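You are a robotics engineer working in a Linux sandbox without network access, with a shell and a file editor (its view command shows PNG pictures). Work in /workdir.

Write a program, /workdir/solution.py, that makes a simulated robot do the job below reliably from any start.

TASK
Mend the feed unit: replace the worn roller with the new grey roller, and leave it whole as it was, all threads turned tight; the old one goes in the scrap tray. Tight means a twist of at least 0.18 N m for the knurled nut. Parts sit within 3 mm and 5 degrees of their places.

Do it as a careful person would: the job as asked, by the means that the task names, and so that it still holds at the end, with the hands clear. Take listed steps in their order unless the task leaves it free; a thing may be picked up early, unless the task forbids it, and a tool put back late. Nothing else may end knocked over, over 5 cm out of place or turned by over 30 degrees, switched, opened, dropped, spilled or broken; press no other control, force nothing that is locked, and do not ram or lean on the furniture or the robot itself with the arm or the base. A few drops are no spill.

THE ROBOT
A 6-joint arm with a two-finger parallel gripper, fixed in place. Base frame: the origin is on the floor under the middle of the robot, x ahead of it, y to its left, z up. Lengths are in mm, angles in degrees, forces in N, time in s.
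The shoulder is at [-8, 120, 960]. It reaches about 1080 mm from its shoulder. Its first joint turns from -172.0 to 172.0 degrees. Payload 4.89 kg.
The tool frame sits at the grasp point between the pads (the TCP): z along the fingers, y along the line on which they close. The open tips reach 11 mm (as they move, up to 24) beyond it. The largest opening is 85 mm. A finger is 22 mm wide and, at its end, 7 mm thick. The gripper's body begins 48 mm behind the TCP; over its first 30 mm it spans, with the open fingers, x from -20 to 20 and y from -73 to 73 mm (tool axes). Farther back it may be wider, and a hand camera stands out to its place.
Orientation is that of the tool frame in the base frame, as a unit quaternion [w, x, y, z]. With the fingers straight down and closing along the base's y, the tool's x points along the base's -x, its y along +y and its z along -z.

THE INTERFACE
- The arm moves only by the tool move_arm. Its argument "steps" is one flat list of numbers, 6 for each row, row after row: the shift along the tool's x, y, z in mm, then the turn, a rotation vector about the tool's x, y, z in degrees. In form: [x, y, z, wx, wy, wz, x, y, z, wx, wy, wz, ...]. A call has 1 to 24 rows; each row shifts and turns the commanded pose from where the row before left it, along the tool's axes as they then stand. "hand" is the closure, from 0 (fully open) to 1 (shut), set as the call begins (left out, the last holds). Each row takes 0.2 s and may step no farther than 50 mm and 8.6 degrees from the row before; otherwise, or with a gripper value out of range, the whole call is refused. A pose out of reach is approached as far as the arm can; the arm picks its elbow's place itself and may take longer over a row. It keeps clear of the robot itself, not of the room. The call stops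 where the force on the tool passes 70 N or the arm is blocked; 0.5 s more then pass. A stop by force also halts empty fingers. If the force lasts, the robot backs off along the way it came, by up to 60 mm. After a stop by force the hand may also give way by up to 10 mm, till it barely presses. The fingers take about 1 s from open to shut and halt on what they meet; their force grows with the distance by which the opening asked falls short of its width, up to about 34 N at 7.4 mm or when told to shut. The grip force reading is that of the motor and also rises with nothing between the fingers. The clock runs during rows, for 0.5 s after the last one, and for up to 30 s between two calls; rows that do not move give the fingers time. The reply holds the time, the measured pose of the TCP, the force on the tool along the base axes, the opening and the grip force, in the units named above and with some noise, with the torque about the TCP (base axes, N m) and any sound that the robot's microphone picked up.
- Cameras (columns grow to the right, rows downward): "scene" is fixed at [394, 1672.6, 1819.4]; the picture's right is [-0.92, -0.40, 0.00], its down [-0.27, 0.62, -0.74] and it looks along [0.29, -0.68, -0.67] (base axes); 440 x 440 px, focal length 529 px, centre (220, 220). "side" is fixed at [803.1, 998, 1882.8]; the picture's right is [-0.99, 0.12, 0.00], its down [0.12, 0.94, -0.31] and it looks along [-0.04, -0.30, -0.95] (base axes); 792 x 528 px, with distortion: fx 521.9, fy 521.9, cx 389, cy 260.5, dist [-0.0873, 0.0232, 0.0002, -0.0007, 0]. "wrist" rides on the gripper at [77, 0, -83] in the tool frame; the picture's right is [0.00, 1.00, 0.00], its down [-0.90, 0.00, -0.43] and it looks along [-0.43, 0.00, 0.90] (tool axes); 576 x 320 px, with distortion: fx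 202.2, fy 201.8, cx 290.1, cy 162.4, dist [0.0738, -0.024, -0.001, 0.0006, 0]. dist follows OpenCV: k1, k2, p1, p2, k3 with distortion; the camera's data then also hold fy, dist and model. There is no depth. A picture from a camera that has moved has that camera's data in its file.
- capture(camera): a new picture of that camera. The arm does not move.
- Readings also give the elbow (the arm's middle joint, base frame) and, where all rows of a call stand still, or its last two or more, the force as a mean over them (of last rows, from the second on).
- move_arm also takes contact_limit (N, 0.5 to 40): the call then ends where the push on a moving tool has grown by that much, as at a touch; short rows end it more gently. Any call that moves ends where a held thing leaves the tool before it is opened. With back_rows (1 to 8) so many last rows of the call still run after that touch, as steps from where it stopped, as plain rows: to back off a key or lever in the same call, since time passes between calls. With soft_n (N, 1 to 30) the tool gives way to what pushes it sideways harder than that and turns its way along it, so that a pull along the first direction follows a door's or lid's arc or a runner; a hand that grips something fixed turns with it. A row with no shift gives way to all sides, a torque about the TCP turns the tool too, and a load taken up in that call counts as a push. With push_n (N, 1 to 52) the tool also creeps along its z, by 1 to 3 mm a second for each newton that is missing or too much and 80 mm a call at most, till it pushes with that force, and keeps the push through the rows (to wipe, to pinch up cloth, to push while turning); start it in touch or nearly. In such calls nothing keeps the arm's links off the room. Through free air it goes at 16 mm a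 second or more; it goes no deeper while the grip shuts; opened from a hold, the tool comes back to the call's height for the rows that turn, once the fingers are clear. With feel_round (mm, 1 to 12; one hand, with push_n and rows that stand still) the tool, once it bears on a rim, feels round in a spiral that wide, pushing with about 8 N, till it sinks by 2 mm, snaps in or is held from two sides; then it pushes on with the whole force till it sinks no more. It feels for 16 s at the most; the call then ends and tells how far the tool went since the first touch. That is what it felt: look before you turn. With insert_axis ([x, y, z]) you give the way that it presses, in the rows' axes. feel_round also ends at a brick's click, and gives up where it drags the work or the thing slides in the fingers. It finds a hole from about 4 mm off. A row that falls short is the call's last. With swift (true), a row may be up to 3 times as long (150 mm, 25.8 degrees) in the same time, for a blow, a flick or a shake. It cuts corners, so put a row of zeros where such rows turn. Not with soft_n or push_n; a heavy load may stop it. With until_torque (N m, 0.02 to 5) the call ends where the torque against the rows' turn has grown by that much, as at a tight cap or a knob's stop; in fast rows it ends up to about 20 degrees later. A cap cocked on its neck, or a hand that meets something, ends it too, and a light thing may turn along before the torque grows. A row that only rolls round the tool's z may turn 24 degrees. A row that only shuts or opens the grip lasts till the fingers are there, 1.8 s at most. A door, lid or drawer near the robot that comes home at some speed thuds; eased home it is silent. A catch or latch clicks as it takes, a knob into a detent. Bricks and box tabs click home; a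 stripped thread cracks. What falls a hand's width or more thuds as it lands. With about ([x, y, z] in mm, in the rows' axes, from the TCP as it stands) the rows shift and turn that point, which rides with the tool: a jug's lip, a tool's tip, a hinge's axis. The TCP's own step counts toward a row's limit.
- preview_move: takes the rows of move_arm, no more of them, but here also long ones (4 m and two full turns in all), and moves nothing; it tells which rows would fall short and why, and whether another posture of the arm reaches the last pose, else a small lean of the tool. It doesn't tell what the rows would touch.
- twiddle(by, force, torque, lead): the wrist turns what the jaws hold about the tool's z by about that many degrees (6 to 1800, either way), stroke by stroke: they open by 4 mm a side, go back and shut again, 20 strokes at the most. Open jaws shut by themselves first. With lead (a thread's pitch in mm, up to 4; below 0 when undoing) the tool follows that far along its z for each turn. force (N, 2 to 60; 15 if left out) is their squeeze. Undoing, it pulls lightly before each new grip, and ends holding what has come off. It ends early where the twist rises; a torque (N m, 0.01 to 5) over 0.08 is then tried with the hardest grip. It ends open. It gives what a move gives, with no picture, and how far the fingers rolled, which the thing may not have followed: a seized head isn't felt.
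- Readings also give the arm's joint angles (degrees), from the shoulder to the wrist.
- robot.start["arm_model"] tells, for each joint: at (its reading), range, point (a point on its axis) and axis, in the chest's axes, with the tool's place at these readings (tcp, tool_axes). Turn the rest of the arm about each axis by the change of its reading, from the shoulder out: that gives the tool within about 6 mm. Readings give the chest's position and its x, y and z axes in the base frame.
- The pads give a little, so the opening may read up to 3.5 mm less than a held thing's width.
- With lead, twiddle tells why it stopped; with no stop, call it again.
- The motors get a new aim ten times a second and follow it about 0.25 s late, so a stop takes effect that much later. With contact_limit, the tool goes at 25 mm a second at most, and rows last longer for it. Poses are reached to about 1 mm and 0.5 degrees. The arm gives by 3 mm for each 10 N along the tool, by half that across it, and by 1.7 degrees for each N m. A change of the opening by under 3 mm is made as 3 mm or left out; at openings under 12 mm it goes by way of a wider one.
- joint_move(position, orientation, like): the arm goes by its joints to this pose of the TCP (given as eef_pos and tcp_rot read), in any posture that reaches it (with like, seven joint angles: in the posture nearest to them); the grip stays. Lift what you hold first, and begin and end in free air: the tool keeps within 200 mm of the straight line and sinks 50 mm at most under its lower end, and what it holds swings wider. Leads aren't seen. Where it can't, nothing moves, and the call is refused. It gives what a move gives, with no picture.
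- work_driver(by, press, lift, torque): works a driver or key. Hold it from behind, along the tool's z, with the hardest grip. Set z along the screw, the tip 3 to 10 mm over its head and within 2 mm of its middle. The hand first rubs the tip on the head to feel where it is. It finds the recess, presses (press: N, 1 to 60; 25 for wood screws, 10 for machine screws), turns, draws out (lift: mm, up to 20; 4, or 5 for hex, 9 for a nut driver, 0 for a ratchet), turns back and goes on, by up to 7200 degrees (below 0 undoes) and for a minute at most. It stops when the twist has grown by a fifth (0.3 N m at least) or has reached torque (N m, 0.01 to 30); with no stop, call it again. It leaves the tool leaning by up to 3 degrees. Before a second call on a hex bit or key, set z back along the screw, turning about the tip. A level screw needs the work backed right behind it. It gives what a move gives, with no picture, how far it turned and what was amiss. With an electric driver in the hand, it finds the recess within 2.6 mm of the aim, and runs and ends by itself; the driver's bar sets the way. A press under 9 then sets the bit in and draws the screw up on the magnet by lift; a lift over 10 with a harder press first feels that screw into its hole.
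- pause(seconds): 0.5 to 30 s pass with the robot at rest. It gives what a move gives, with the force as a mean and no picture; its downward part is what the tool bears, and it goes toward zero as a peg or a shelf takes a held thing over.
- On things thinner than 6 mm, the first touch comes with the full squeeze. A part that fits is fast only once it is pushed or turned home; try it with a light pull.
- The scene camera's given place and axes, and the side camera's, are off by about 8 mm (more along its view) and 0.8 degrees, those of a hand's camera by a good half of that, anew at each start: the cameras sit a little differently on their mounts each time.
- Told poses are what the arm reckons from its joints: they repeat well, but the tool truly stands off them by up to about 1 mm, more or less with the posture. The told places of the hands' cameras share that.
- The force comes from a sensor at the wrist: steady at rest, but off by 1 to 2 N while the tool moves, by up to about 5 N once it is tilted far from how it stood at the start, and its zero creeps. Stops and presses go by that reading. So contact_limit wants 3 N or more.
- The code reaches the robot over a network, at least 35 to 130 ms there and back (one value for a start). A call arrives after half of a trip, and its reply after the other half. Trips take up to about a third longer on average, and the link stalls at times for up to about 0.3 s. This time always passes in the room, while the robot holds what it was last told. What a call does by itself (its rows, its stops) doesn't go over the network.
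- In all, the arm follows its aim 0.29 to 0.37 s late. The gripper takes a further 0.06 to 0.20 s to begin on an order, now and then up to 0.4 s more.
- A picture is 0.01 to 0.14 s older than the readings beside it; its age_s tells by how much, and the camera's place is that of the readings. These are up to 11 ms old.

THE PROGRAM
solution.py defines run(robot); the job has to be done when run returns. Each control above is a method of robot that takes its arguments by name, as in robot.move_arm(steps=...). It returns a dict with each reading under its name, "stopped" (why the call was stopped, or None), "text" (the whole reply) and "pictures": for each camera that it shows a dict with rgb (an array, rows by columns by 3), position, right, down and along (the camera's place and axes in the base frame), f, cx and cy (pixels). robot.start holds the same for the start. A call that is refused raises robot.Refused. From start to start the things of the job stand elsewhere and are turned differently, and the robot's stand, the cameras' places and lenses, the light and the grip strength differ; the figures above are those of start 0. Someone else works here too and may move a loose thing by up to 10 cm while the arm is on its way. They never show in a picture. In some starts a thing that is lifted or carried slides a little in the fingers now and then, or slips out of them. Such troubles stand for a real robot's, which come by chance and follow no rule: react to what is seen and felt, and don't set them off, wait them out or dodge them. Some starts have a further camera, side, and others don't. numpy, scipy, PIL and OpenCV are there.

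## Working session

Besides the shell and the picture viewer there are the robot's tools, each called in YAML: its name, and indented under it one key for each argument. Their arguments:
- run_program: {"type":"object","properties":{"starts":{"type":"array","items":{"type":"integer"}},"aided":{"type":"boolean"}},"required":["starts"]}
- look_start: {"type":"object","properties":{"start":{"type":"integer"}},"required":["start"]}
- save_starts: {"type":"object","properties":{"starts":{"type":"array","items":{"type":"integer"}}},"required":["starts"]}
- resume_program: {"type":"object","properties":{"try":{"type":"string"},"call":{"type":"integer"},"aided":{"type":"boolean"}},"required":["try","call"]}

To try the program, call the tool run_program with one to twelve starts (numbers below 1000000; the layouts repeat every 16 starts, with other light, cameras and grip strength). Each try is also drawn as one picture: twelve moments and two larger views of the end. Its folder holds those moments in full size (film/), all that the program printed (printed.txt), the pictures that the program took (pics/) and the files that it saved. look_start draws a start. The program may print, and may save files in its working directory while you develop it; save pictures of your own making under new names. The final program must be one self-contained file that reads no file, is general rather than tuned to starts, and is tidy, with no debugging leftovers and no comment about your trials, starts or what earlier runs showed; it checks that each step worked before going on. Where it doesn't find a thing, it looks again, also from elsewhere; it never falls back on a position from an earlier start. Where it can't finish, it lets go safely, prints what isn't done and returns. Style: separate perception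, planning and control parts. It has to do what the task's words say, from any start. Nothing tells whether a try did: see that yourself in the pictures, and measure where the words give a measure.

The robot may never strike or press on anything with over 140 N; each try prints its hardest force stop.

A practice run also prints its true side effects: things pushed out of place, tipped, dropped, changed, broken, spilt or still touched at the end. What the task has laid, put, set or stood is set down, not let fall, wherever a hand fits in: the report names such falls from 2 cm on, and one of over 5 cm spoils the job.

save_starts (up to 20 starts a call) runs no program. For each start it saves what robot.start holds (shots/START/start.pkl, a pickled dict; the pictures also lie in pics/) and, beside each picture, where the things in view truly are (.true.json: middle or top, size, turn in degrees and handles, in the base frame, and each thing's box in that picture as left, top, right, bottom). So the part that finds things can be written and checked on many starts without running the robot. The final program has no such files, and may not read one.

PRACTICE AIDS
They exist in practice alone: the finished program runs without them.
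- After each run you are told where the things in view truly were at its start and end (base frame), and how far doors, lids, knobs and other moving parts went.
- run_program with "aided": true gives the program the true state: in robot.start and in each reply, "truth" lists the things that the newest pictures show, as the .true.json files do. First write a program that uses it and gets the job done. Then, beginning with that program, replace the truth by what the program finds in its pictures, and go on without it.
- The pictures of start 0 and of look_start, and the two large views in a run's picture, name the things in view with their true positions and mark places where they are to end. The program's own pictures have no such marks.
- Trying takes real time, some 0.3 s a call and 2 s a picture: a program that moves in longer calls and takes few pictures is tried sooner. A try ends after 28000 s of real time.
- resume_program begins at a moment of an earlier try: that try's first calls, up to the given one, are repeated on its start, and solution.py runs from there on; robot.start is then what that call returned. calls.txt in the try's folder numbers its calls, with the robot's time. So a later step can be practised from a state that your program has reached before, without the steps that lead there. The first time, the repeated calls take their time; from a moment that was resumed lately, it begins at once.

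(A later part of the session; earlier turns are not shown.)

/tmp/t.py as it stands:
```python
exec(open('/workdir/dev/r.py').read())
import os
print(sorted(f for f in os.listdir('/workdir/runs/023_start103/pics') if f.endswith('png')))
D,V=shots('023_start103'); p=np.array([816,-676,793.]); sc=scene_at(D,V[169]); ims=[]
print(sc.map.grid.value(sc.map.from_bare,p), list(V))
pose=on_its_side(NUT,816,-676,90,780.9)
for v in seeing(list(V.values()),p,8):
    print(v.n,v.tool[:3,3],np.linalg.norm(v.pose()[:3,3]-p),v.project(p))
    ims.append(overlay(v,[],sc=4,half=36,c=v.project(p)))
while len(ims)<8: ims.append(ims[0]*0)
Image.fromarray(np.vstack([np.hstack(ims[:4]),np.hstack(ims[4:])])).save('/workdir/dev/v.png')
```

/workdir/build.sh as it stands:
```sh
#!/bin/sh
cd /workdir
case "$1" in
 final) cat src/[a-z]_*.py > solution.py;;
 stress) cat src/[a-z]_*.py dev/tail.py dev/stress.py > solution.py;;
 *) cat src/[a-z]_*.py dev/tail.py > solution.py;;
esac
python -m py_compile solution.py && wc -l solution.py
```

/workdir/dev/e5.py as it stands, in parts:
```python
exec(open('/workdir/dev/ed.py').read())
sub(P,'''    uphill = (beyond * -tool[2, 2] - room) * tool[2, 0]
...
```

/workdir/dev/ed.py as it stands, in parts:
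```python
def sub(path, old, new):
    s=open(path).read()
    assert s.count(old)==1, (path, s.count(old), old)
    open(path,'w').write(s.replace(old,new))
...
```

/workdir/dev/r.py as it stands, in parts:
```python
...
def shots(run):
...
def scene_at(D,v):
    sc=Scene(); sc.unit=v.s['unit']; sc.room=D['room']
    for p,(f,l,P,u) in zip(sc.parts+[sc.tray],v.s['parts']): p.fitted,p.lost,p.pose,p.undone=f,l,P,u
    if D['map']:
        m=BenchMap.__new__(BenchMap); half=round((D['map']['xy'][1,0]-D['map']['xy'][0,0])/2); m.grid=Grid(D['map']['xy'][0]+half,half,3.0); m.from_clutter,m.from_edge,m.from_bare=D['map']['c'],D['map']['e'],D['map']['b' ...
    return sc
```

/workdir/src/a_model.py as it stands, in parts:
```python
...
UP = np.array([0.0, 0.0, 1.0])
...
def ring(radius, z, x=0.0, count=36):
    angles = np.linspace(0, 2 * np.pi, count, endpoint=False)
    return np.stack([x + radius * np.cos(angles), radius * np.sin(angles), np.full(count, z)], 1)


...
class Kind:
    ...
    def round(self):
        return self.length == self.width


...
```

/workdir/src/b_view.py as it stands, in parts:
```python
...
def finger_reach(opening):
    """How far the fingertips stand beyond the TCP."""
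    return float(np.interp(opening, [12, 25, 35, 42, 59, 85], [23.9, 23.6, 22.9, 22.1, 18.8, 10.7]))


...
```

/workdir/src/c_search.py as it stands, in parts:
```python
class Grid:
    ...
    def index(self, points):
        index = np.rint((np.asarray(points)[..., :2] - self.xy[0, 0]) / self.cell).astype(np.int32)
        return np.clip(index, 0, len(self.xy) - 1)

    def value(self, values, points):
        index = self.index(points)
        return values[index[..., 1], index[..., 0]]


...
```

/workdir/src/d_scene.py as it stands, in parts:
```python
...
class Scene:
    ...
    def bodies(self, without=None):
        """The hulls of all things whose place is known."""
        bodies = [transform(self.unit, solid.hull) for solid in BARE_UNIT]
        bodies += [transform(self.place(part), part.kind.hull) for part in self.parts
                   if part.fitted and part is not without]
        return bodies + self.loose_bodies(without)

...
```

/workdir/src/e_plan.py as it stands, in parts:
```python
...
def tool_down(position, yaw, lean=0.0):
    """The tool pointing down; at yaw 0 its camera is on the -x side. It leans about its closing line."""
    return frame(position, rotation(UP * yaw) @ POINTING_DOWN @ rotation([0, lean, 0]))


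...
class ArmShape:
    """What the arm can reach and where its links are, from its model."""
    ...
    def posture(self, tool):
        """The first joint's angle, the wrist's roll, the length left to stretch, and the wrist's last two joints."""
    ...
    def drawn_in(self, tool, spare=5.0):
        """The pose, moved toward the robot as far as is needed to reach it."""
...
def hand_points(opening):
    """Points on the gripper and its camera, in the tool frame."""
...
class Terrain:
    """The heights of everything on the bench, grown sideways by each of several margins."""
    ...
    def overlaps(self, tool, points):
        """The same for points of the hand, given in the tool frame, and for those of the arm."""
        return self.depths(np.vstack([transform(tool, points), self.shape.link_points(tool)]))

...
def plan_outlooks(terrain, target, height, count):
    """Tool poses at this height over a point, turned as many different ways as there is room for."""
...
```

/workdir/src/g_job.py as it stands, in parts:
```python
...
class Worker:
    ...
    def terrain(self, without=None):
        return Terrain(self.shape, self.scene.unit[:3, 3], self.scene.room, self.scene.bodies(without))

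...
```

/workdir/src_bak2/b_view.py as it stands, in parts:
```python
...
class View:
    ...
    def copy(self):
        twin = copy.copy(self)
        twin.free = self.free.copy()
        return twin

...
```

```bash
cd /workdir; cat src/e_plan.py; cat dev/m3.py
```

```text
# ======================================================================================
# Planning
# ======================================================================================

POINTING_DOWN = np.diag([-1.0, 1.0, -1.0])
TIP_GAP = 2.0          # the fingertips stay this far above a part's underside
FINGER_ROOM = 12.0     # the jaws open this much wider than a part, or half as much in a narrow place
STEEPEST_LEAN = 45.0
LAYING_TILT = 35.0     # a flat part on its edge that is let go with this tilt comes to lie on its face
FARTHEST_SHIFT = 46.0  # the unit is slid no farther than this from its place
LINK_UNDERSIDE = 46 * np.vstack([ring(np.cos(dip), -np.sin(dip), count=8) for dip in np.radians([0, 40, 75])])


def tool_down(position, yaw, lean=0.0):
    """The tool pointing down; at yaw 0 its camera is on the -x side. It leans about its closing line."""
    return frame(position, rotation(UP * yaw) @ POINTING_DOWN @ rotation([0, lean, 0]))


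def backed_off(tool, length):
    return shifted(tool, -length * tool[:3, 2])


class ArmShape:
    """What the arm can reach and where its links are, from its model."""

    def __init__(self, start):
        model = start["arm_model"]
        chest = frame(start["chest position"], np.array(start["chest axes"]).T)
        points, axes = transform(chest, model["point"]), np.array(model["axis"]) @ chest[:3, :3].T
        links = np.diff(points[[1, 3, 4]], axis=0)
        self.origin = points[0]
        self.upper_arm, self.forearm = np.linalg.norm(np.cross(links, axes[1]), axis=1)
        self.span = self.upper_arm + self.forearm
        self.side = (points[5] - points[0]) @ axes[1]
        self.wrist = abs((points[6] - points[5]) @ axes[5])
        self.hand = (transform(chest, model["tcp"]) - points[5]) @ axes[6]
        self.roll_limit = min(np.abs(model["range"][6])) - 8

    def azimuth(self, point):
        return bearing(point - self.origin)

    def radius(self, point):
        return float(np.linalg.norm((point - self.origin)[:2]))

    def polar(self, azimuth, radius, z):
        return np.append((self.origin + radius * heading(azimuth))[:2], z)

    def posture(self, tool):
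        """The first joint's angle, the wrist's roll, the length left to stretch, and the wrist's last two joints."""
        x, z = tool[:3, 0], tool[:3, 2]
        centre = tool[:3, 3] - self.hand * z
        swing = self.azimuth(centre) - np.degrees(np.arcsin(self.side / max(self.radius(centre), self.side)))
        inward = unit_vector(np.cross(heading(swing + 90), z))
        corner = centre + self.wrist * inward
        roll = np.degrees(np.arctan2(np.cross(inward, x) @ z, inward @ x))
        stretch = np.hypot((corner - self.origin) @ heading(swing), corner[2] - self.origin[2])
        return swing, roll, self.span - stretch, (centre, corner)

    def link_points(self, tool):
        """Points on the underside of the wrist and of the forearm, with the elbow up."""
        swing, _, left, (centre, corner) = self.posture(tool)
        aside, stretch = heading(swing + 90), self.span - max(left, 1e-3)
        end = corner - self.side * aside
        bend = np.arccos((self.forearm ** 2 + stretch ** 2 - self.upper_arm ** 2) / (2 * self.forearm * stretch))
        elbow = end + self.forearm * rotation(aside * np.degrees(bend)) @ unit_vector(self.origin - end)
        links = [(centre + 70 * tool[:3, 2], centre, 3), (1.2 * centre - 0.2 * corner, corner, 5),
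                 (corner, end - 30 * aside, 6), (end, elbow, 12)]
        return (np.vstack([np.linspace(*link) for link in links])[:, None] + LINK_UNDERSIDE).reshape(-1, 3)

    def reaches(self, tool, spare=5.0):
        _, roll, left, _ = self.posture(tool)
        return left >= spare and abs(roll) <= self.roll_limit

    def drawn_in(self, tool, spare=5.0):
        """The pose, moved toward the robot as far as is needed to reach it."""
        for _ in range(20):
            missing = spare - self.posture(tool)[2]
            if missing <= 0:
                break
            tool = shifted(tool, -(missing + 0.2) * heading(self.azimuth(tool[:3, 3])))
        return tool

    def split(self, tool):
        """The tool's yaw, counted the way the wrist winds, and the rotation vector of its lean."""
        axis = np.cross(-UP, tool[:3, 2])
        lean = unit_vector(axis) * np.degrees(np.arctan2(np.linalg.norm(axis), -tool[2, 2]))
        swing, roll, _, _ = self.posture(tool)
        yaw = bearing(-rotation(-lean) @ tool[:3, 0])
        return swing - roll + wrap(yaw - swing + roll), lean

    def blend(self, start, goal, shares):
        """Poses between two, turning the way that the wrist can."""
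        (yaw0, lean0), (yaw1, lean1) = self.split(start), self.split(goal)
        return [frame(start[:3, 3] + share * (goal[:3, 3] - start[:3, 3]),
                      rotation(lean0 + share * (lean1 - lean0)) @ rotation(UP * (yaw0 + share * (yaw1 - yaw0)))
                      @ POINTING_DOWN) for share in shares]

    def turn_between(self, start, goal):
        (yaw0, lean0), (yaw1, lean1) = self.split(start), self.split(goal)
        return abs(yaw1 - yaw0) + np.linalg.norm(lean1 - lean0)


def box_points(x, y, z, spacing):
    """Points on the surface of a box, given its three (low, high) ranges."""
    steps = [np.linspace(low, high, int(np.ceil((high - low) / spacing)) + 1) for low, high in (x, y, z)]
    points = np.stack(np.meshgrid(*steps, indexing="ij"), -1)
    surface = np.ones(points.shape[:3], bool)
    surface[1:-1, 1:-1, 1:-1] = False
    return points[surface]


def hand_points(opening):
    """Points on the gripper and its camera, in the tool frame."""
    half, tip = opening / 2, finger_reach(opening)
    finger = np.vstack([box_points((-11, 11), (half, half + 8), (tip - 10, tip), 4),
                        box_points((-11, 11), (half, half + 13), (tip - 40, tip - 10), 6),
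                        box_points((-18, 18), (half, half + 29), (-45, tip - 40), 8),
                        box_points((-20, 20), (0, 59 + opening / 6), (-85, -48), 8)])
    return np.vstack([finger, finger * [1, -1, 1], box_points((-38, 38), (-38, 38), (-130, -85), 10),
                      box_points((38, 98), (-18, 18), (-120, -85), 8),
                      box_points((-60, -38), (-25, 25), (-120, -82), 8)])


class Terrain:
    """The heights of everything on the bench, grown sideways by each of several margins."""
    MARGINS = (2, 6, 12, 20)
    PENALTIES = (300, 30, 8, 2)

    def __init__(self, shape, centre, tops, bodies):
        self.shape, self.bench, self.grid = shape, centre[2], Grid(centre, 640, 2.0)
        heights = np.full(self.grid.xy.shape[:2], self.bench, np.float32)
        index = self.grid.index(tops)
        np.maximum.at(heights, (index[:, 1], index[:, 0]), tops[:, 2] + 4)
        heights = cv2.dilate(heights, np.ones((3, 3), np.uint8))
        for points in bodies:
            cover = np.zeros_like(heights)
            cv2.fillConvexPoly(cover, cv2.convexHull(self.grid.index(points)), float(points[:, 2].max()))
            heights = np.maximum(heights, cover)
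        self.layers = [cv2.dilate(heights, cv2.getStructuringElement(cv2.MORPH_ELLIPSE, (margin + 1,) * 2))
                       for margin in self.MARGINS]

    def depths(self, points):
        """For each margin and each of these points in the base frame, how deep it lies in the terrain."""
        index = self.grid.index(points)
        return np.array([layer[index[:, 1], index[:, 0]] for layer in self.layers]) - points[:, 2]

    def overlaps(self, tool, points):
        """The same for points of the hand, given in the tool frame, and for those of the arm."""
        return self.depths(np.vstack([transform(tool, points), self.shape.link_points(tool)]))

    def admits(self, *tools, spare=3.0):
        """Whether the arm reaches all these poses with its links in free air; it can't feel with them."""
        return (all(self.shape.reaches(tool, spare) for tool in tools)
                and all(self.depths(self.shape.link_points(tool))[2].max() < 0 for tool in tools))

    def penalty(self, depths):
        hits = np.sum(depths > 0, 1)
        return float(np.dot(self.PENALTIES, (hits > 0) + hits / 100))

    def cost(self, tool, points):
        return self.penalty(self.overlaps(tool, points))


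def plan_route(terrain, start, goal, points, layer, headroom):
    """Poses along the straight way from start to goal, as low as the terrain lets the points pass."""
    shape = terrain.shape
    length = gap(start, goal) + 1.3 * shape.turn_between(start, goal)
    if length < 8:
        return [goal]
    shares = np.linspace(0, 1, int(length / 8) + 2)
    poses = shape.blend(start, goal, shares)
    along = shares * length
    free_at_ends = [np.sum(terrain.overlaps(end, points).max(1) <= 0) - 1 for end in (start, goal)]
    layers = np.minimum(layer, np.minimum(free_at_ends[0] + along // 16, free_at_ends[1] + (length - along) // 16))
    heights = np.full(len(poses), min(start[2, 3], goal[2, 3]))
    heights[[0, -1]] = start[2, 3], goal[2, 3]
    for _ in range(2):
        for index, (pose, margin) in enumerate(zip(poses, layers.astype(int))):
            if margin >= 0:
                needed = pose[2, 3] + terrain.overlaps(pose, points)[margin].max() + headroom
                heights[index] = max(heights[index], needed)
        heights = np.max(heights - 2.5 * np.abs(along[:, None] - along), 1)
        poses = [shape.drawn_in(shifted(pose, UP * (z - pose[2, 3])), 3.0) for pose, z in zip(poses, heights)]
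    return poses + [goal]


def cheapest(options):
    """The choice of the lowest cost among (cost, choice) pairs, or None."""
    return min(options, key=lambda option: option[0], default=(0, None))[1]


def grip_at(kind, pose, yaw, lean=0.0):
    """The tool pose that takes the part through its middle, as deep as its underside allows."""
    tool = tool_down(pose[:3, 3], yaw, lean)
    under = pose[2, 3] - lowest_point(kind, pose) if kind.round else kind.height / 2
    room = under - TIP_GAP - 11 * abs(tool[2, 0])
    beyond = max(room / -tool[2, 2], 2.0)
    uphill = (beyond * -tool[2, 2] - room) / np.copysign(max(abs(tool[2, 0]), 0.5), tool[2, 0])
    reach = finger_reach(grip_width(kind, inverse(tool) @ pose))
    return shifted(backed_off(tool, reach - beyond), uphill * tool[:3, 0])


def safe_tilt(kind):
    """A part that is let go with less tilt than this comes to stand on its end."""
    return 0.55 * np.degrees(np.arctan2(kind.width - 4, kind.height))


def clearance(kind):
    """The room that is kept under a carried part; it may slide down in the fingers by most of its height."""
    return max(16.0, 0.85 * kind.height)


def tilt_in_hand(kind, held):
    """How far from upright a held part is when the tool points down."""
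    return off_upright(kind, frame(axes=POINTING_DOWN) @ held)


def approaches(kind, pose):
    """The (cost, yaw, lean) of the ways to come at a part; those that let it be stood upright cost least."""
    if not kind.round:
        return [(3 * abs(lean), yaw_of(pose) + turn, lean) for turn in (0, 180) for lean in (0, -4, 4, -12, 12)]
    if off_upright(kind, pose) < 8:
        return [(8 * abs(lean) ** 0.8, yaw, side * lean)
                for yaw in range(0, 360, 10) for lean in (0, 5, 10, 18, 30) for side in ((1, -1) if lean else (1,))]
    if off_upright(kind, pose) > 150:
        return [(100 * (lean == 0), yaw, lean)
                for yaw in range(0, 360, 10) for lean in (STEEPEST_LEAN, 0, -STEEPEST_LEAN)]
    ways = []
    for yaw in bearing(pose[:3, 2]) + np.array([0, 180]):
        for lean in np.linspace(-STEEPEST_LEAN, STEEPEST_LEAN, 19):
            left = tilt_in_hand(kind, inverse(tool_down((0, 0, 0), yaw, lean)) @ pose) - STEEPEST_LEAN
            ways.append((0.2 * abs(lean) + 0.6 * max(left, 0) + 100 * (left > safe_tilt(kind)), yaw, lean))
            if tilt_of(pose) > 80:
                ways.append((0.2 * abs(lean) + 130, yaw + 90, lean))
    return ways


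def grip_choices(kind, pose):
    """The (cost, tool pose, opening) of the grips on a part, also off its middle, higher up and with little room."""
    choices = []
    for cost, yaw, lean in approaches(kind, pose):
        tool = grip_at(kind, pose, yaw, lean)
        way, offsets, rate = (heading(yaw), (0, -4, 4), 6) if kind.round else (pose[:3, 0], range(-54, 55, 9), 1.5)
        choices += [(cost + rate * abs(offset) + 2 * rise + 5 * (FINGER_ROOM - room),
                     shifted(tool, offset * way + rise * UP), grip_width(kind, inverse(tool) @ pose) + room)
                    for offset in offsets for room in (FINGER_ROOM, FINGER_ROOM / 2)
                    for rise in (0, 22, 28) if rise == 0 or rise < kind.height - 10]
    return sorted(choices, key=lambda choice: choice[0])


def plan_grip(terrain, kind, pose, now, lift, dislike):
    """The (cost, tool pose, opening) of the best grip on a part from which the hand can rise by `lift`."""
    shape, best, hands = terrain.shape, (np.inf, None, None), {}
    for cost, tool, opening in grip_choices(kind, pose):
        if cost < best[0] and terrain.admits(tool, shifted(tool, UP * lift), backed_off(tool, lift)):
            if opening not in hands:
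                hands[opening] = hand_points(opening)
            cost += terrain.cost(tool, hands[opening]) + 0.02 * shape.turn_between(now, tool) + dislike(tool)
            if cost < best[0] and terrain.overlaps(backed_off(tool, lift), hands[opening])[1].max() < 0:
                best = (cost, tool, opening)
    return best


def plan_drag(terrain, bench, kind, pose):
    """The (cost, tool pose, shift) with which the shut fingers press on a part and draw it into the open."""
    body, points, options = transform(pose, body_points(kind)), hand_points(0), [(np.inf, None, None)]
    body = body[body[:, 2] > pose[2, 3] - 1]
    top = body[np.linalg.norm(body[:, :2] - pose[:2, 3], axis=1) < 16, 2].max(initial=pose[2, 3])
    for shift in (35 * heading(angle) for angle in range(0, 360, 20)):
        cost = sum(terrain.penalty(terrain.depths(body + share * shift)) for share in (0.3, 0.6, 1.0)) / 3
        cost += 5 * max(0, 40 - bench.grid.value(bench.from_edge, body + shift).min())
        for yaw in range(0, 360, 20):
            tools = [tool_down((*(pose[:3, 3] + way)[:2], top + finger_reach(0)), yaw) for way in (0, shift)]
            if terrain.admits(*tools, *(shifted(tool, UP * 30) for tool in tools)):
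                options.append((cost + sum(terrain.cost(tool, points) for tool in tools), tools[0], shift))
    return min(options, key=lambda option: option[0])


def like_any(tool, grips):
    """A cost for each of these grips that has the fingers at about the same places as the tool."""
    return 150 * sum(gap(tool, grip) < 12 and abs(tool[:3, 1] @ grip[:3, 1]) > 0.9 for grip in grips)


def plan_strokes(terrain, position):
    """The (cost, (lowest yaw, highest yaw)) of the best strokes with which to turn a nut at this place."""
    shape, points = terrain.shape, hand_points(NUT.width + FINGER_ROOM)
    swing = shape.posture(tool_down(position, 0))[0]
    yaws = swing + np.arange(-165, 166, 15)
    costs = [terrain.cost(tool_down(position, yaw), points) for yaw in yaws]
    options = []
    for count in (12, 10, 8, 6, 4):
        for first in range(len(yaws) - count):
            part = costs[first:first + count + 1]
            cost = max(part) + np.mean(part) + 5 * (12 - count) + 0.003 * abs(yaws[first + count // 2] - swing)
            options.append((cost, (yaws[first], yaws[first + count])))
    return min(options)


def plan_touch(terrain, tops, now):
    """The tool pose in which the shut fingers touch one of these points, with most room for the hand."""
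    points = hand_points(0)
    tools = [tool_down(top + UP * finger_reach(0), yaw) for top in tops for yaw in range(0, 360, 15)]
    return cheapest([(terrain.cost(shifted(tool, UP * 8), points) + 0.01 * terrain.shape.turn_between(now, tool)
                      + 0.02 * terrain.shape.radius(tool[:3, 3]), tool) for tool in tools if terrain.admits(tool)])


def standing_tool(kind, held, position, yaw):
    """The tool pose at this yaw that rests the held part at the position: upright, or as near to that as it can."""
    axis = held[:3, 2] if kind is NUT or held[2, 2] < 0 else -held[:3, 2]
    off = 0.0 if by_its_ends(held) else np.degrees(np.arctan2(axis[0], -axis[2]))
    rest = next(angle for angle in (0, 90, 180) if abs(off) - angle <= STEEPEST_LEAN + safe_tilt(kind))
    lean = np.clip(off - np.sign(off) * rest, -STEEPEST_LEAN, STEEPEST_LEAN)
    tool = tool_down((0, 0, 0), yaw, lean if abs(lean) > 1.5 else 0.0)
    if by_its_ends(held) and not kind.round:
        tool = tool @ frame(axes=rotation([LAYING_TILT, 0, 0]))
    part = tool @ held
    bottom = min(lowest_point(kind, part), transform(tool, hand_points(kind.width))[:, 2].min() - 0.5)
    return shifted(tool, np.asarray(position) - [part[0, 3], part[1, 3], bottom])


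def plan_parking(terrain, bench, kind, held, now, unit, neighbours):
    """The tool pose that stands the held part on a bare spot near the unit, clear of the neighbours' points."""
    shape, points = terrain.shape, hand_points(kind.width + FINGER_ROOM)
    spots = Grid(unit[:3, 3], 360, 12.0).xy.reshape(-1, 2)
    apart = cKDTree(neighbours[:, :2]).query(spots)[0]
    inland = bench.grid.value(bench.from_edge, spots)
    usable = (bench.grid.value(bench.from_clutter, spots) > kind.width / 2 + 8) & (apart > kind.width / 2 + 30)
    costs = (0.04 * np.linalg.norm(spots - unit[:2, 3], axis=1) + 0.02 * np.linalg.norm(spots - now[:2, 3], axis=1)
             + 0.15 * np.maximum(0, 120 - inland) + 0.3 * np.maximum(0, 65 - apart)
             + 0.08 * np.maximum(0, np.linalg.norm(spots - shape.origin[:2], axis=1) - shape.span))
    stances = [(standing_tool(kind, held, (0, 0, terrain.bench), yaw),
                grip_at(kind, upright((0, 0, terrain.bench + kind.height / 2)), yaw)) for yaw in range(0, 360, 15)]
    line = np.outer(np.linspace(-0.5, 0.5, 9), [kind.length - kind.width, 0, 0])
    best = (np.inf, None)
    for index in sorted(np.flatnonzero(usable & (inland > 45)), key=costs.__getitem__)[:400]:
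        for stance in stances:
            if costs[index] >= best[0]:
                return best[1]
            tool, next_grip = (shifted(pose, np.append(spots[index], 0)) for pose in stance)
            footprint = transform(tool @ held, line)
            if (bench.grid.value(bench.from_clutter, footprint).min() > kind.width / 2 + 6
                    and np.linalg.norm(footprint[:, None, :2] - neighbours[:, :2], axis=2).min() > kind.width / 2 + 30
                    and terrain.admits(tool, backed_off(tool, 60), shifted(next_grip, UP * 60), spare=15.0)):
                cost = max(terrain.cost(pose, points) for pose in (tool, next_grip))
                cost += costs[index] + 0.03 * shape.turn_between(now, tool)
                best = min(best, (cost, tool), key=lambda option: option[0])
    return best[1]


def body_points(kind):
    """Points all over a part, in its own frame."""
    ranges = [(-size / 2, size / 2) for size in (kind.length, kind.width, kind.height)]
    return kind.hull if kind.round else box_points(*ranges, 6)


def plan_fitting(terrain, kind, held, seat, now, lift):
    """The tool pose that brings the held part to its seat, from `lift` above."""
    shape, points = terrain.shape, hand_points(kind.width + FINGER_ROOM)
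    options = []
    for turn in range(0, 360, 10) if kind.round else (0, 180):
        tool = seat @ upright((0, 0, 0), turn) @ inverse(held)
        if shape.reaches(tool) and shape.reaches(shifted(tool, UP * lift), 3.0):
            cost = terrain.cost(tool, points) + 0.01 * shape.turn_between(now, tool)
            options.append((cost + (side_on(seat, tool) if kind.round else turn), tool))
    return cheapest(options)


def side_on(unit, tool):
    """A cost that is least where the fingers close across the unit, clear of its pillars."""
    return 10 * abs(tool[:3, 1] @ unit[:3, 0])


def plan_outlooks(terrain, target, height, count):
    """Tool poses at this height over a point, turned as many different ways as there is room for."""
    shape, points = terrain.shape, hand_points(85)
    for rise in range(0, 300, 30):
        position = shape.drawn_in(tool_down(target + UP * (height + rise), 0), 10.0)[:3, 3]
        swing = shape.posture(tool_down(position, 0))[0]
        tools = [tool_down(position, swing + turn) for turn in range(-140, 141, 20)]
        tools = [tool for tool in tools if terrain.overlaps(tool, points)[-1].max() < -10]
        if len(tools) >= 2 * count:
            return [tools[int(index)] for index in np.linspace(0, len(tools) - 1, count)]
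    return []


def plan_unit_shift(terrain, bench, unit, so_far):
    """The shift of the unit, often none, that brings both its nuts within reach and gives room to turn them."""
    shape, base = terrain.shape, transform(unit, box_points((-72, 72), (-42, 42), (2, 2), 8))
    grips = [grip_at(NUT, unit @ seat_offset(NUT, stud), 0) for stud in (-1, 1)]
    shifts = [np.zeros(3)] + [length * heading(angle) for length in range(6, 46, 3) for angle in range(0, 360, 15)]
    best = (np.inf, None)
    for shift in shifts:
        cost, spare = (25 + np.linalg.norm(shift), 8) if shift.any() else (0, 3)
        if (cost < best[0] and (not shift.any() or np.linalg.norm(so_far + shift) < FARTHEST_SHIFT)
                and all(shape.posture(shifted(grip, shift + UP * 28))[2] >= spare for grip in grips)):
            if shift.any():
                cost += max(terrain.penalty(terrain.depths(base + share * shift)) for share in (0.5, 1.0))
                cost += 5 * max(0, 12 - bench.grid.value(bench.from_edge, base + shift).min())
            if cost < best[0]:
                cost += sum(plan_strokes(terrain, grip[:3, 3] + shift)[0] for grip in grips)
                best = min(best, (cost, shift), key=lambda option: option[0])
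    return best[1]


def plan_sliding(terrain, kind, seat, shift):
    """The tool pose that holds a seated roller across the unit while the unit is shifted."""
    tools = [grip_at(kind, seat, yaw_of(seat) + turn) for turn in (0, 180)]
    points = hand_points(kind.width + FINGER_ROOM)
    return cheapest([(terrain.cost(tool, points) + terrain.cost(shifted(tool, shift), points), tool)
                     for tool in tools if terrain.shape.reaches(tool)])


def carrying(tool, held, place):
    """The pose nearest to `tool` that brings the held part upright to the place, and for a long part in line."""
    part = tool @ held
    down = part[:3, 2] * np.sign(part[2, 2])
    axis = np.cross(down, UP)
    axes = rotation(unit_vector(axis) * np.degrees(np.arcsin(np.linalg.norm(axis)))) @ tool[:3, :3]
    return frame(place[:3, 3] - axes @ held[:3, 3], axes)


def follow_part(kind, tool, before, now):
    """A grip that was planned for the part at one pose, carried over to where it is now."""
    turn = wrap(yaw_of(now) - yaw_of(before)) if not kind.round or tilt_of(now) > 8 else 0.0
    return upright(now[:3, 3], turn) @ shifted(tool, -before[:3, 3])


def filled(body):
    """Points all along a body's level outline."""
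    outline = cv2.convexHull(body[:, :2].astype(np.float32))[:, 0].astype(float)
    return spread_along(outline, outline, 8.0)[0]


def plan_scrapping(terrain, kind, held, place, now):
    """The tool pose that stands the held part as near to the place as can be reached."""
    shape, points = terrain.shape, hand_points(kind.width + FINGER_ROOM)
    options = []
    for inward in range(0, 25, 6):
        bottom = place[:3, 3] - inward * heading(shape.azimuth(place[:3, 3])) - UP * kind.height / 2
        for yaw in range(0, 360, 15):
            tool = standing_tool(kind, held, bottom, yaw)
            if terrain.admits(tool, shifted(tool, UP * 45)):
                options.append((terrain.cost(tool, points) + 0.03 * shape.turn_between(now, tool) + inward, tool))
    return cheapest(options)
exec(open('/workdir/dev/r.py').read())
out=[]
for run in sys.argv[1:]:
    D,V=shots(run); v=[w for w in V.values() if w.s['parts'][-1][2] is not None][0]; sc=scene_at(D,v); shape=ArmShape(D['start'])
    t0=time.time(); b=sc.map.bulk(sc.room,sc.bodies()+boards(sc.room,sc.bench),sc.bench); print(run,len(b),len(sc.room),'%.2f'%(time.time()-t0))
    T=Terrain(shape,sc.unit[:3,3],np.vstack([sc.room,b]),sc.bodies()); T0=Terrain(shape,sc.unit[:3,3],sc.room,sc.bodies())
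    h=cv2.applyColorMap(np.clip((T.layers[0]-sc.bench)*0.9,0,255).astype(np.uint8),cv2.COLORMAP_TURBO)[...,::-1].copy()
    bare=sc.map.grid.value(sc.map.from_bare,T.grid.xy)==0
    h[bare&(T.layers[0]<=sc.bench+1)]=(200,200,200)
    new=T.layers[0]>T0.layers[0]+1; h[new]=h[new]*0.6+100
    lv=[t for s in D['shots'] for t in s['truth'] or [] if t['name']=='foot lift lever']
    if lv: print('   lever',lv[0]['centre'],lv[0].get('size'),'terrain',T.grid.value(T.layers[0],np.array(lv[0]['centre'])))
    out.append(cv2.resize(h[::-1][70:-70,70:-70],(320,320),interpolation=cv2.INTER_AREA))
while len(out)%4: out.append(out[0]*0)
Image.fromarray(np.vstack([np.hstack(out[i:i+4]) for i in range(0,len(out),4)])).save('/workdir/dev/v.png')
```

```bash
cd /workdir; cat dev/r.py; cat > /tmp/q.py <<'E'
exec(open('/workdir/dev/r.py').read())
D,V=shots('028_start131')
v=list(V.values())[-1]; sc=scene_at(D,v)
names={}
for s in D['shots']:
    for t in s['truth'] or []:
        names[t['name']]=t
print(len(names))
shape=ArmShape(D['start'])
T=Terrain(shape,sc.unit[:3,3],sc.room,sc.bodies())
h=cv2.applyColorMap(np.clip((T.layers[0]-sc.bench)*0.7,0,255).astype(np.uint8),cv2.COLORMAP_TURBO)[...,::-1].copy()
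i=T.grid.index(np.array([[243,808,0.]]))[0]; cv2.circle(h,(int(i[0]),int(i[1])),5,(255,255,255),1)
for dx in range(-100,101,25):
    print([int(T.grid.value(T.layers[0],np.array([243+dx,808+dy,0.]))) for dy in range(-100,101,25)])
Image.fromarray(h[::-1]).save('/workdir/dev/v.png')
E
python3 /tmp/q.py; ls runs/028_start131/pics | sed -n '1,200p' | tr '\n' ' '
```

```text
exec(open('/workdir/dev/t.py').read())
from PIL import Image
def shots(run):
    run=glob.glob(f'/workdir/runs/*{run}')[-1] if not run.startswith('/') else run
    D=pickle.load(open(run+'/dev.pkl','rb')); V={}
    files=sorted(glob.glob(run+'/pics/*_wrist.png'),key=lambda f:int(f.split('/')[-1].split('_')[0]))[1:]
    for s,f in zip(D['shots'],files):
        pic=dict(s['pic']); pic['rgb']=np.array(Image.open(f).convert('RGB'))
        v=View(pic,tool_of(s['reading']),s['reading']['opening'],s['mount'].copy()); v.rgb=pic['rgb']; v.tag=s['tag']; v.truth=s['truth']; v.s=s; v.n=s['n']; V[s['n']]=v
    L=list(V.values())
    if 'tied' not in D['shots'][0]['pic']:
        x=np.linalg.lstsq(np.vstack([np.hstack([v.tool[:3,:3],np.eye(3)[:,:2]]) for v in L]),np.concatenate([v.told[:3,3]-v.tool[:3,3] for v in L]),rcond=None)[0]
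        D['d']=np.append(x[3:],0)
        for v in L: v.told[:3,3]-=D['d']
    return D,V
def scene_at(D,v):
    sc=Scene(); sc.unit=v.s['unit']; sc.room=D['room']
    for p,(f,l,P,u) in zip(sc.parts+[sc.tray],v.s['parts']): p.fitted,p.lost,p.pose,p.undone=f,l,P,u
    if D['map']:
        m=BenchMap.__new__(BenchMap); half=round((D['map']['xy'][1,0]-D['map']['xy'][0,0])/2); m.grid=Grid(D['map']['xy'][0]+half,half,3.0); m.from_clutter,m.from_edge,m.from_bare=D['map']['c'],D['map']['e'],D['map']['b']; sc.map=m
    return sc
0
[780, 823, 780, 780, 780, 780, 780, 780, 780]
[828, 851, 780, 780, 780, 780, 780, 780, 780]
[851, 862, 780, 780, 780, 780, 780, 780, 780]
[896, 891, 780, 780, 780, 780, 780, 780, 780]
[925, 953, 780, 780, 780, 780, 780, 780, 780]
[958, 985, 1012, 780, 780, 780, 780, 780, 780]
[985, 1012, 1039, 1063, 780, 780, 780, 780, 780]
[1019, 1046, 1063, 780, 780, 780, 780, 780, 780]
[1049, 1063, 780, 780, 780, 780, 780, 780, 780]
000_scene.json 000_scene.png 000_side.json 000_side.png 000_wrist.json 000_wrist.png 004_wrist.json 004_wrist.png 007_wrist.json 007_wrist.png 009_wrist.json 009_wrist.png 011_wrist.json 011_wrist.png 014_wrist.json 014_wrist.png 016_wrist.json 016_wrist.png 018_wrist.json 018_wrist.png 020_wrist.json 020_wrist.png 023_wrist.json 023_wrist.png 025_wrist.json 025_wrist.png 027_wrist.json 027_wrist.png 029_wrist.json 029_wrist.png 032_wrist.json 032_wrist.png 034_wrist.json 034_wrist.png 036_wrist.json 036_wrist.png 038_wrist.json 038_wrist.png 041_wrist.json 041_wrist.png 043_wrist.json 043_wrist.png 045_wrist.json 045_wrist.png 047_wrist.json 047_wrist.png 050_wrist.json 050_wrist.png 052_wrist.json 052_wrist.png 054_wrist.json 054_wrist.png 057_wrist.json 057_wrist.png 068_wrist.json 068_wrist.png 072_wrist.json 072_wrist.png 143_wrist.json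 143_wrist.png 150_wrist.json 150_wrist.png 153_wrist.json 153_wrist.png 217_wrist.json 217_wrist.png 224_wrist.json 224_wrist.png 227_wrist.json 227_wrist.png 231_wrist.json 231_wrist.png 238_wrist.json 238_wrist.png 241_wrist.json 241_wrist.png 244_wrist.json 244_wrist.png 252_wrist.json 252_wrist.png 254_wrist.json 254_wrist.png 256_wrist.json 256_wrist.png 258_wrist.json 258_wrist.png 261_wrist.json 261_wrist.png 263_wrist.json 263_wrist.png 265_wrist.json 265_wrist.png 267_wrist.json 267_wrist.png 269_wrist.json 269_wrist.png 271_wrist.json 271_wrist.png 274_wrist.json 274_wrist.png 276_wrist.json 276_wrist.png 278_wrist.json 278_wrist.png 280_wrist.json 280_wrist.png 282_wrist.json 282_wrist.png 284_wrist.json 284_wrist.png 287_wrist.json 287_wrist.png 289_wrist.json 289_wrist.png 292_wrist.json 292_wrist.png 294_wrist.json 294_wrist.png 296_wrist.json 296_wrist.png 299_wrist.json 299_wrist.png 301_wrist.json 301_wrist.png 303_wrist.json 303_wrist.png 305_wrist.json 305_wrist.png 310_wrist.json 310_wrist.png 312_wrist.json 312_wrist.png 314_wrist.json 314_wrist.png 316_wrist.json 316_wrist.png 318_wrist.json 318_wrist.png 320_wrist.json 320_wrist.png 323_wrist.json 323_wrist.png 325_wrist.json 325_wrist.png 327_wrist.json 327_wrist.png 329_wrist.json 329_wrist.png 331_wrist.json 331_wrist.png 333_wrist.json 333_wrist.png 336_wrist.json 336_wrist.png 338_wrist.json 338_wrist.png 340_wrist.json 340_wrist.png 342_wrist.json 342_wrist.png 344_wrist.json 344_wrist.png 346_wrist.json 346_wrist.png 350_wrist.json 350_wrist.png 352_wrist.json 352_wrist.png 354_wrist.json 354_wrist.png 356_wrist.json 356_wrist.png 358_wrist.json 358_wrist.png 360_wrist.json 360_wrist.png 363_wrist.json 363_wrist.png 365_wrist.json 365_wrist.png 367_wrist.json 367_wrist.png 
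```

```bash
cd /workdir; for s in 135 124; do echo == $s; grep -E '^ *[0-9]+ +[0-9.]+ +(!|> (take_off|scrap|fit|search|recover|follow_up|drag|inspect|try_again|slide))' runs/028_start$s/log.txt | cut -c1-150; done; echo; for f in runs/02[2568]_start*/log.txt; do grep -H "didn't get to its place" $f | head -1 | cut -c1-150; done; sed -n '310,332p' src/g_job.py
```

```text
== 135
  59   90.2  > take_off knurled nut-1
 125  222.8  > take_off knurled nut1
 199  352.2  > take_off bridge plate
 213  374.2  > take_off brass bush
 225  396.6  > take_off worn roller
 232  412.2  > scrap worn roller
 241  428.1  > fit grey roller
 260  466.9  > fit brass bush
 277  490.8  > fit bridge plate
 294  513.0  > fit knurled nut-1
 305  526.9      ! travel Mishap('it slipped out of the fingers')
 305  526.9     ! hover_over Mishap('it slipped out of the fingers')
 305  526.9    ! put_on Mishap('it slipped out of the fingers')
 305  526.9   ! fit Mishap('it slipped out of the fingers')
 305  526.9  > recover 
 307  530.8  > search knurled nut-1
 314  540.9   > follow_up knurled nut-1
 320  563.1  > fit knurled nut-1
 335  590.4  > search knurled nut-1
 342  601.0   > follow_up knurled nut-1
 348  627.5  > fit knurled nut-1
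 361  650.9  > search knurled nut-1
 368  661.0   > follow_up knurled nut-1
 374  686.5  > fit knurled nut-1
 450  833.1  > fit knurled nut1
 534  980.7  > try_again knurled nut-1
 552 1004.7  > inspect 
== 124
  60   86.1  > take_off knurled nut-1
 126  215.0  > take_off knurled nut1
 192  334.0  > take_off bridge plate
 204  353.7  > take_off brass bush
 218  376.5  > take_off worn roller
 225  391.7  > scrap worn roller
 234  407.1  > fit grey roller
 243  419.4      ! travel Mishap('it slipped out of the fingers')
 243  419.4     ! hover_over Mishap('it slipped out of the fingers')
 243  419.4    ! put_on Mishap('it slipped out of the fingers')
 243  419.4   ! fit Mishap('it slipped out of the fingers')
 243  419.4  > recover 
 245  423.0  > search grey roller
 252  432.6   > follow_up grey roller
 258  442.9   > follow_up grey roller
 258  442.9  > fit grey roller
 271  471.5  > search grey roller
 278  480.9   > follow_up grey roller
 278  480.9  > fit grey roller
 295  509.6  > fit brass bush
 312  530.5  > fit bridge plate
 321  541.3      ! lift Mishap('it slipped out of the fingers')
 321  541.3     ! pick Mishap('it slipped out of the fingers')
 321  541.3    ! fetch Mishap('it slipped out of the fingers')
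 321  541.3   ! fit Mishap('it slipped out of the fingers')
 321  541.3  > recover 
 323  545.1  > search bridge plate
 330  555.3   > follow_up bridge plate
 330  555.3  > fit bridge plate
 350  585.8  > fit knurled nut-1
 429  722.1  > fit knurled nut1
 511  863.5  > try_again knurled nut-1
 531  888.6  > inspect 

runs/022_start103/log.txt: 150  276.6     ! travel Mishap("the hand didn't get to its place")
runs/026_start117/log.txt: 259  440.9      ! travel Mishap("the hand didn't get to its place")
runs/028_start131/log.txt: 268  471.2      ! travel Mishap("the hand didn't get to its place")
        if tool is None:
            raise GiveUp(f"there is no room to set the {self.load.kind.name} down")
        self.set_down(tool)

    def fetch(self, part):
        """Returns whether it got the part upright and by its middle; if not, the part now lies more handily."""
        self.pick(part)
        if self.load and (tilt_in_hand(part.kind, self.held) > 3 or abs(self.held[0, 3]) > 12
                          or self.held[2, 3] > finger_reach(part.kind.width) + 2):
            self.park()
        return self.load is not None


class Job(Worker):
    """The steps of the repair, each checked before the next."""

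    def __init__(self, robot):
        super().__init__(robot)
        self.shift = np.zeros(3)      # how far the unit has been slid from its place
        self.nut_grip = None          # where the tool takes the nut that is being turned
        self.strokes = None           # the lowest and highest yaw of the strokes on that nut
        self.slides_back = 0
        self.both_tried = self.inspected = False
```

```bash
cd /workdir; cat src/f_control.py; grep -n "def ring" -A6 src/a_model.py
```

```text
# ======================================================================================
# Control
# ======================================================================================

MOST_BUMPS = 4


class Mishap(Exception):
    """A step went wrong in a way that another attempt may put right."""


class GiveUp(Exception):
    """The job can't be finished."""


class Arm:
    """Moves the tool to poses in the base frame and keeps track of the commanded one."""

    def __init__(self, robot, shape):
        self.robot, self.shape, self.reply = robot, shape, robot.start
        self.aim = self.pose
        self.eye = transform(inverse(self.pose), robot.start["pictures"]["wrist"]["position"])
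        self.mount = np.zeros(6)
        self.width_held = None
        self.unloaded = np.zeros(6)
        self.shut = False
        self.bumps = 0

    @property
    def pose(self):
        w, x, y, z = self.reply["tcp_rot"]
        return frame(self.reply["eef_pos"], Rotation.from_quat([x, y, z, w]).as_matrix())

    @property
    def opening(self):
        return self.reply["opening"]

    @property
    def yaw(self):
        return self.shape.split(self.pose)[0]

    @property
    def push(self):
        """The level force on the tool, beyond what it was before the fingers shut."""
        return (self.reply["force"] - self.unloaded[:3]) * [1, 1, 0]

    @property
    def twist(self):
        """The torque that resists turning clockwise as seen from above."""
        return self.reply["moment"][2] - self.unloaded[5]

    def trust_pose(self, offset, angle):
        """Takes the measured pose for the commanded one where they differ by this much under no load."""
        differ = distance(self.pose, self.aim) > offset or angle_between(self.pose, self.aim) > angle
        if differ and np.linalg.norm(self.reply["force"]) < 10:
            self.aim = self.pose

    def call(self, rows, **options):
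        """Runs up to 24 rows. Returns why they were stopped, or None."""
        try:
            self.reply = self.robot.move_arm(steps=[float(value) for row in rows for value in row], **options)
        except self.robot.Refused as refusal:
            raise Mishap(f"a move was refused ({refusal})") from refusal
        start = self.aim
        for row in rows:
            self.aim = self.aim @ frame(row[:3], rotation(row[3:]))
        stopped = self.reply["stopped"]
        if stopped and "row's line" in stopped:
            way = unit_vector(self.aim[:3, 3] - start[:3, 3])
            self.aim = shifted(start, way * (way @ (self.pose[:3, 3] - start[:3, 3])))
        elif stopped:
            self.aim = self.pose
        self.trust_pose(8, 4)
        if self.width_held and (self.opening < self.width_held - 7 or "left the tool" in (stopped or "")):
            self.width_held = None
            raise Mishap("it slipped out of the fingers")
        return stopped

    def follow(self, poses, step, turn=8.0, rest=0, **options):
        """Goes through the poses, by at most `step` and `turn` a row. Returns why it was stopped, or None."""
        poses = [self.aim] + list(poses)
        along = np.cumsum([0] + [max(distance(a, b) / step, self.shape.turn_between(a, b) / turn, 1e-6)
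                               for a, b in zip(poses, poses[1:])])
        rows, reached = [], self.aim
        for at in np.linspace(0, along[-1], int(np.ceil(along[-1])) + 1)[1:]:
            piece = min(np.searchsorted(along, at), len(along) - 1) - 1
            share = (at - along[piece]) / (along[piece + 1] - along[piece])
            change = inverse(reached) @ self.shape.blend(poses[piece], poses[piece + 1], [share])[0]
            rows.append(np.round(np.append(change[:3, 3], rotation_vector(change[:3, :3])), 1))
            reached = reached @ frame(rows[-1][:3], rotation(rows[-1][3:]))
        rows += [np.zeros(6)] * rest
        for first in range(0, len(rows), 24):
            stopped = self.call(rows[first:first + 24], **options)
            if stopped:
                return stopped
        return None

    def move(self, poses, step, turn=8.0):
        """Goes through the poses in free air and comes to rest. Once it has met something, it always feels its way."""
        options = {"contact_limit": 15.0} if self.bumps else {}
        stopped = self.follow(poses, step, turn, rest=1, swift=turn > 8.0, **options)
        self.trust_pose(3.5, 1.5)
        if stopped or distance(self.pose, poses[-1]) > 6:
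            self.bumps += 1
            raise (Mishap if self.bumps < MOST_BUMPS else GiveUp)("the hand didn't get to its place")

    def settle(self, goal):
        """Takes out what the arm's measured pose still lacks, sideways and in angle."""
        for _ in range(2):
            askew = angle_between(self.pose, goal) > 0.45
            if gap(self.pose, goal) < 0.55 and not askew:
                break
            self.aim = frame(np.append(self.pose[:2, 3], self.aim[2, 3]), (self.pose if askew else self.aim)[:3, :3])
            self.follow([shifted(goal, UP * (self.aim[2, 3] - goal[2, 3]))], 5.0)

    def feel_to(self, goal, step, limit=5.0):
        """Goes straight to the pose unless it meets something. Returns whether it did meet something."""
        return self.follow([goal], step, contact_limit=limit) is not None

    def feel_round(self, radius):
        """Presses down and circles till a held part finds its peg. Returns whether it was felt to."""
        stopped = self.call([np.zeros(6)] * 2, push_n=10, feel_round=radius)
        self.aim = self.pose
        return "it sank" in (stopped or "")

    def drag(self, shift):
        """Presses down on what is under the fingers and draws it along by this shift."""
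        self.call([np.zeros(6)] * 2, push_n=8)
        self.aim = self.pose
        self.follow([shifted(self.aim, shift)], 3.0, push_n=8, contact_limit=15.0)
        self.aim = self.pose

    def roll(self, angle, advance=0.0, turn=22.5, **options):
        """Turns the tool clockwise, as seen from above, while it goes down by `advance`."""
        shares = np.linspace(0, 1, int(np.ceil(abs(angle) / turn)) + 1)
        rows = np.diff(np.round(np.outer(shares, [0, 0, advance, 0, 0, angle]), 1), axis=0)
        return self.call(rows, **options)

    def open_to(self, width):
        self.width_held, self.shut = None, False
        if abs(self.opening - width) > 1.0:
            self.call([np.zeros(6)], hand=float(np.clip(1 - width / 85, 0, 1)))

    def close(self):
        self.width_held, self.shut = None, True
        self.unloaded = np.append(self.reply["force"], self.reply["moment"])
        self.call([np.zeros(6)], hand=1.0)

    def grip(self, width):
        """Shuts the fingers. Returns whether they hold something of about this width."""
        self.close()
        if abs(self.opening - width + 0.7) < 3.0:
            self.width_held = self.opening
        return self.width_held is not None

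    def look(self):
        """A view whose place is reckoned from the tool's, so that what it shows agrees with where the tool goes."""
        picture = self.robot.capture(camera="wrist")["pictures"]["wrist"]
        return View(dict(picture, position=transform(self.pose, self.eye)), self.pose, self.opening, self.mount)
94:def ring(radius, z, x=0.0, count=36):
95-    angles = np.linspace(0, 2 * np.pi, count, endpoint=False)
96-    return np.stack([x + radius * np.cos(angles), radius * np.sin(angles), np.full(count, z)], 1)
97-
98-
99-def rounded_rectangle(length, width, corner, z):
100-    angles = np.linspace(0, np.pi / 2, 5)
```

```bash
cd /workdir; cp -r src src_bak7; cat dev/ed.py; python3 - <<'E'
exec(open('/workdir/dev/ed.py').read())
sub(P,'''    shape, points = terrain.shape, hand_points(85)
    for rise in range(0, 300, 30):''','''    swept = [ring(radius, finger_reach(85), count=12) for radius in (20, 50)]      # by the fingers, as the hand turns
    shape, points = terrain.shape, np.vstack([hand_points(85), *swept])
    for rise in range(0, 300, 30):''')
E
./build.sh; cat > /tmp/q.py <<'E'
exec(open('/workdir/dev/r.py').read())
def old(terrain, target, height, count):
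    shape, points = terrain.shape, hand_points(85)
    for rise in range(0, 300, 30):
        position = shape.drawn_in(tool_down(target + UP * (height + rise), 0), 10.0)[:3, 3]
        swing = shape.posture(tool_down(position, 0))[0]
        tools = [tool_down(position, swing + turn) for turn in range(-140, 141, 20)]
        tools = [tool for tool in tools if terrain.overlaps(tool, points)[-1].max() < -10]
        if len(tools) >= 2 * count:
            return [tools[int(index)] for index in np.linspace(0, len(tools) - 1, count)]
    return []
for run in ['028_start131','028_start135','028_start124','028_start129']:
    D,V=shots(run)
    v=list(V.values())[-1]; sc=scene_at(D,v); shape=ArmShape(D['start'])
    T=Terrain(shape,sc.unit[:3,3],sc.room,sc.bodies())
    if run.endswith('131'):
        for t in ([244.5,807.2,791.6],[244.8,834.6,791.6]):
            print([f(T,np.array(t),72,3)[0][:3,3].round() for f in (old,plan_outlooks)])
    rng=np.random.default_rng(0); d=[]
    for i in range(150):
        t=sc.unit[:3,3]+np.append(rng.uniform(-250,250,2),6)
        if T.grid.value(T.layers[1],t)>sc.bench+5: continue
        a,b=old(T,t,74,3),plan_outlooks(T,t,74,3)
        if a and b: d.append(round(b[0][2,3]-a[0][2,3]))
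        elif a: d.append(999)
    print(run,np.unique(d,return_counts=True))
E
python3 /tmp/q.py
```

```text
def sub(path, old, new):
    s=open(path).read()
    assert s.count(old)==1, (path, s.count(old), old)
    open(path,'w').write(s.replace(old,new))
def between(path, a, b, new):
    s=open(path).read()
    i=s.index(a); j=s.index(b,i+1)
    open(path,'w').write(s[:i]+new+s[j:])
A,V,C,R,S,P,F,J=['/workdir/src/'+n+'.py' for n in 'a_model b_view c_search d_room d_scene e_plan f_control g_job'.split()]
2409 solution.py
[array([ 244.,  807., 1044.]), array([ 243.,  799., 1104.])]
[array([ 245.,  835., 1014.]), array([ 237.,  800., 1104.])]
028_start131 (array([ 0, 30, 60]), array([89, 10,  2]))
028_start135 (array([ 0, 30, 60]), array([52, 17,  5]))
028_start124 (array([ 0, 30, 60, 90]), array([89, 11, 10,  2]))
028_start129 (array([ 0, 30, 60, 90]), array([93,  6, 11,  3]))
```

```bash
cd /workdir; cp src_bak7/e_plan.py src/e_plan.py; python3 - <<'E'
exec(open('/workdir/dev/ed.py').read())
sub(P,'''        tools = [tool for tool in tools if terrain.overlaps(tool, points)[-1].max() < -10]
''','''        headroom = max(10, rise / 3)      # the taller a thing, the less well its top is known
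        tools = [tool for tool in tools if terrain.overlaps(tool, points)[-1].max() < -headroom]
''')
E
./build.sh; python3 /tmp/q.py
```

```text
2409 solution.py
[array([ 244.,  807., 1044.]), array([ 243.,  799., 1104.])]
[array([ 245.,  835., 1014.]), array([ 244.,  829., 1044.])]
028_start131 (array([  0,  30,  60, 999]), array([90,  2,  2,  7]))
028_start135 (array([  0,  30,  60, 999]), array([50, 11,  5,  8]))
028_start124 (array([  0,  30,  60,  90, 999]), array([84, 11,  4,  1, 12]))
028_start129 (array([  0,  30,  60, 999]), array([98, 10,  3,  2]))
```

```bash
cd /workdir; python3 - <<'E'
exec(open('/workdir/dev/ed.py').read())
sub(P,'''        headroom = max(10, rise / 3)      # the''','''        headroom = np.clip(rise / 4, 10, 45)      # the''')
sub(P,'''    for rise in range(0, 300, 30):''','''    for rise in range(0, 330, 30):''')
E
./build.sh; python3 /tmp/q.py; cat build.sh
```

```text
2409 solution.py
[array([ 244.,  807., 1044.]), array([ 244.,  807., 1074.])]
[array([ 245.,  835., 1014.]), array([ 244.,  829., 1044.])]
028_start131 (array([ 0, 30]), array([90, 11]))
028_start135 (array([ 0, 30]), array([53, 21]))
028_start124 (array([ 0, 30, 60]), array([85, 23,  4]))
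028_start129 (array([ 0, 30]), array([99, 14]))
#!/bin/sh
cd /workdir
case "$1" in
 final) cat src/[a-z]_*.py > solution.py;;
 stress) cat src/[a-z]_*.py dev/tail.py dev/stress.py > solution.py;;
 *) cat src/[a-z]_*.py dev/tail.py > solution.py;;
esac
python -m py_compile solution.py && wc -l solution.py
```

```bash
cd /workdir; python3 - <<'E'
exec(open('/workdir/dev/ed.py').read())
sub(P,'''        headroom = np.clip(rise / 4, 10, 45)      # the taller a thing, the less well its top is known''','''        headroom = 10 if rise < 150 else 45      # the tops of tall things are less well known''')
E
./build.sh; python3 /tmp/q.py; ./build.sh final; awk 'length>120' solution.py | wc -l; grep -nE "open\(|pickle|truth|import |print\(|TODO|XXX|debug|trial|start [0-9]" solution.py; python3 -m pyflakes solution.py 2>&1 | head; sed -n 1,60p solution.py
```

```text
2409 solution.py
[array([ 244.,  807., 1044.]), array([ 244.,  807., 1074.])]
[array([ 245.,  835., 1014.]), array([ 244.,  829., 1044.])]
028_start131 (array([ 0, 30]), array([91, 10]))
028_start135 (array([ 0, 30]), array([57, 17]))
028_start124 (array([ 0, 30, 60]), array([87, 21,  4]))
028_start129 (array([ 0, 30]), array([108,   5]))
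2325 solution.py
0
6:import copy
7:from contextlib import suppress
8:from dataclasses import dataclass, field
10:import cv2
11:import numpy as np
12:from scipy import ndimage
13:from scipy.sparse.csgraph import connected_components
14:from scipy.spatial import cKDTree
15:from scipy.spatial.transform import Rotation
2294:                print("Trying again:", mishap)
2322:        print("Done: the grey roller is in, both nuts are tight and the worn roller is in the tray.")
2325:        print(f"Stopped, since {reason}. Not done: {'; '.join(job.left_to_do())}.")
python3.13: No module named pyflakes
"""Replaces the worn roller of the feed unit with the new grey one.

The file has five parts: the geometry of the things, perception, planning, control and the job.
Lengths are in mm, angles in degrees, forces in N and torques in N m. A pose is a 4 x 4 matrix.
"""
import copy
from contextlib import suppress
from dataclasses import dataclass, field

import cv2
import numpy as np
from scipy import ndimage
from scipy.sparse.csgraph import connected_components
from scipy.spatial import cKDTree
from scipy.spatial.transform import Rotation

# ======================================================================================
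# Geometry
# ======================================================================================

UP = np.array([0.0, 0.0, 1.0])


def rotation(vector):
    return Rotation.from_rotvec(vector, degrees=True).as_matrix()


def rotation_vector(matrix):
    return Rotation.from_matrix(matrix).as_rotvec(degrees=True)


def frame(position=(0, 0, 0), axes=None):
    pose = np.eye(4)
    pose[:3, 3] = position
    if axes is not None:
        pose[:3, :3] = axes
    return pose


def upright(position, yaw=0.0):
    return frame(position, rotation(UP * yaw))


def transform(pose, points):
    return np.asarray(points, float) @ pose[:3, :3].T + pose[:3, 3]


def inverse(pose):
    return frame(-pose[:3, :3].T @ pose[:3, 3], pose[:3, :3].T)


def shifted(pose, shift):
    return frame(pose[:3, 3] + shift, pose[:3, :3])


def unit_vector(vector):
    return vector / np.maximum(np.linalg.norm(vector, axis=-1, keepdims=True), 1e-9)


def heading(angle):
```

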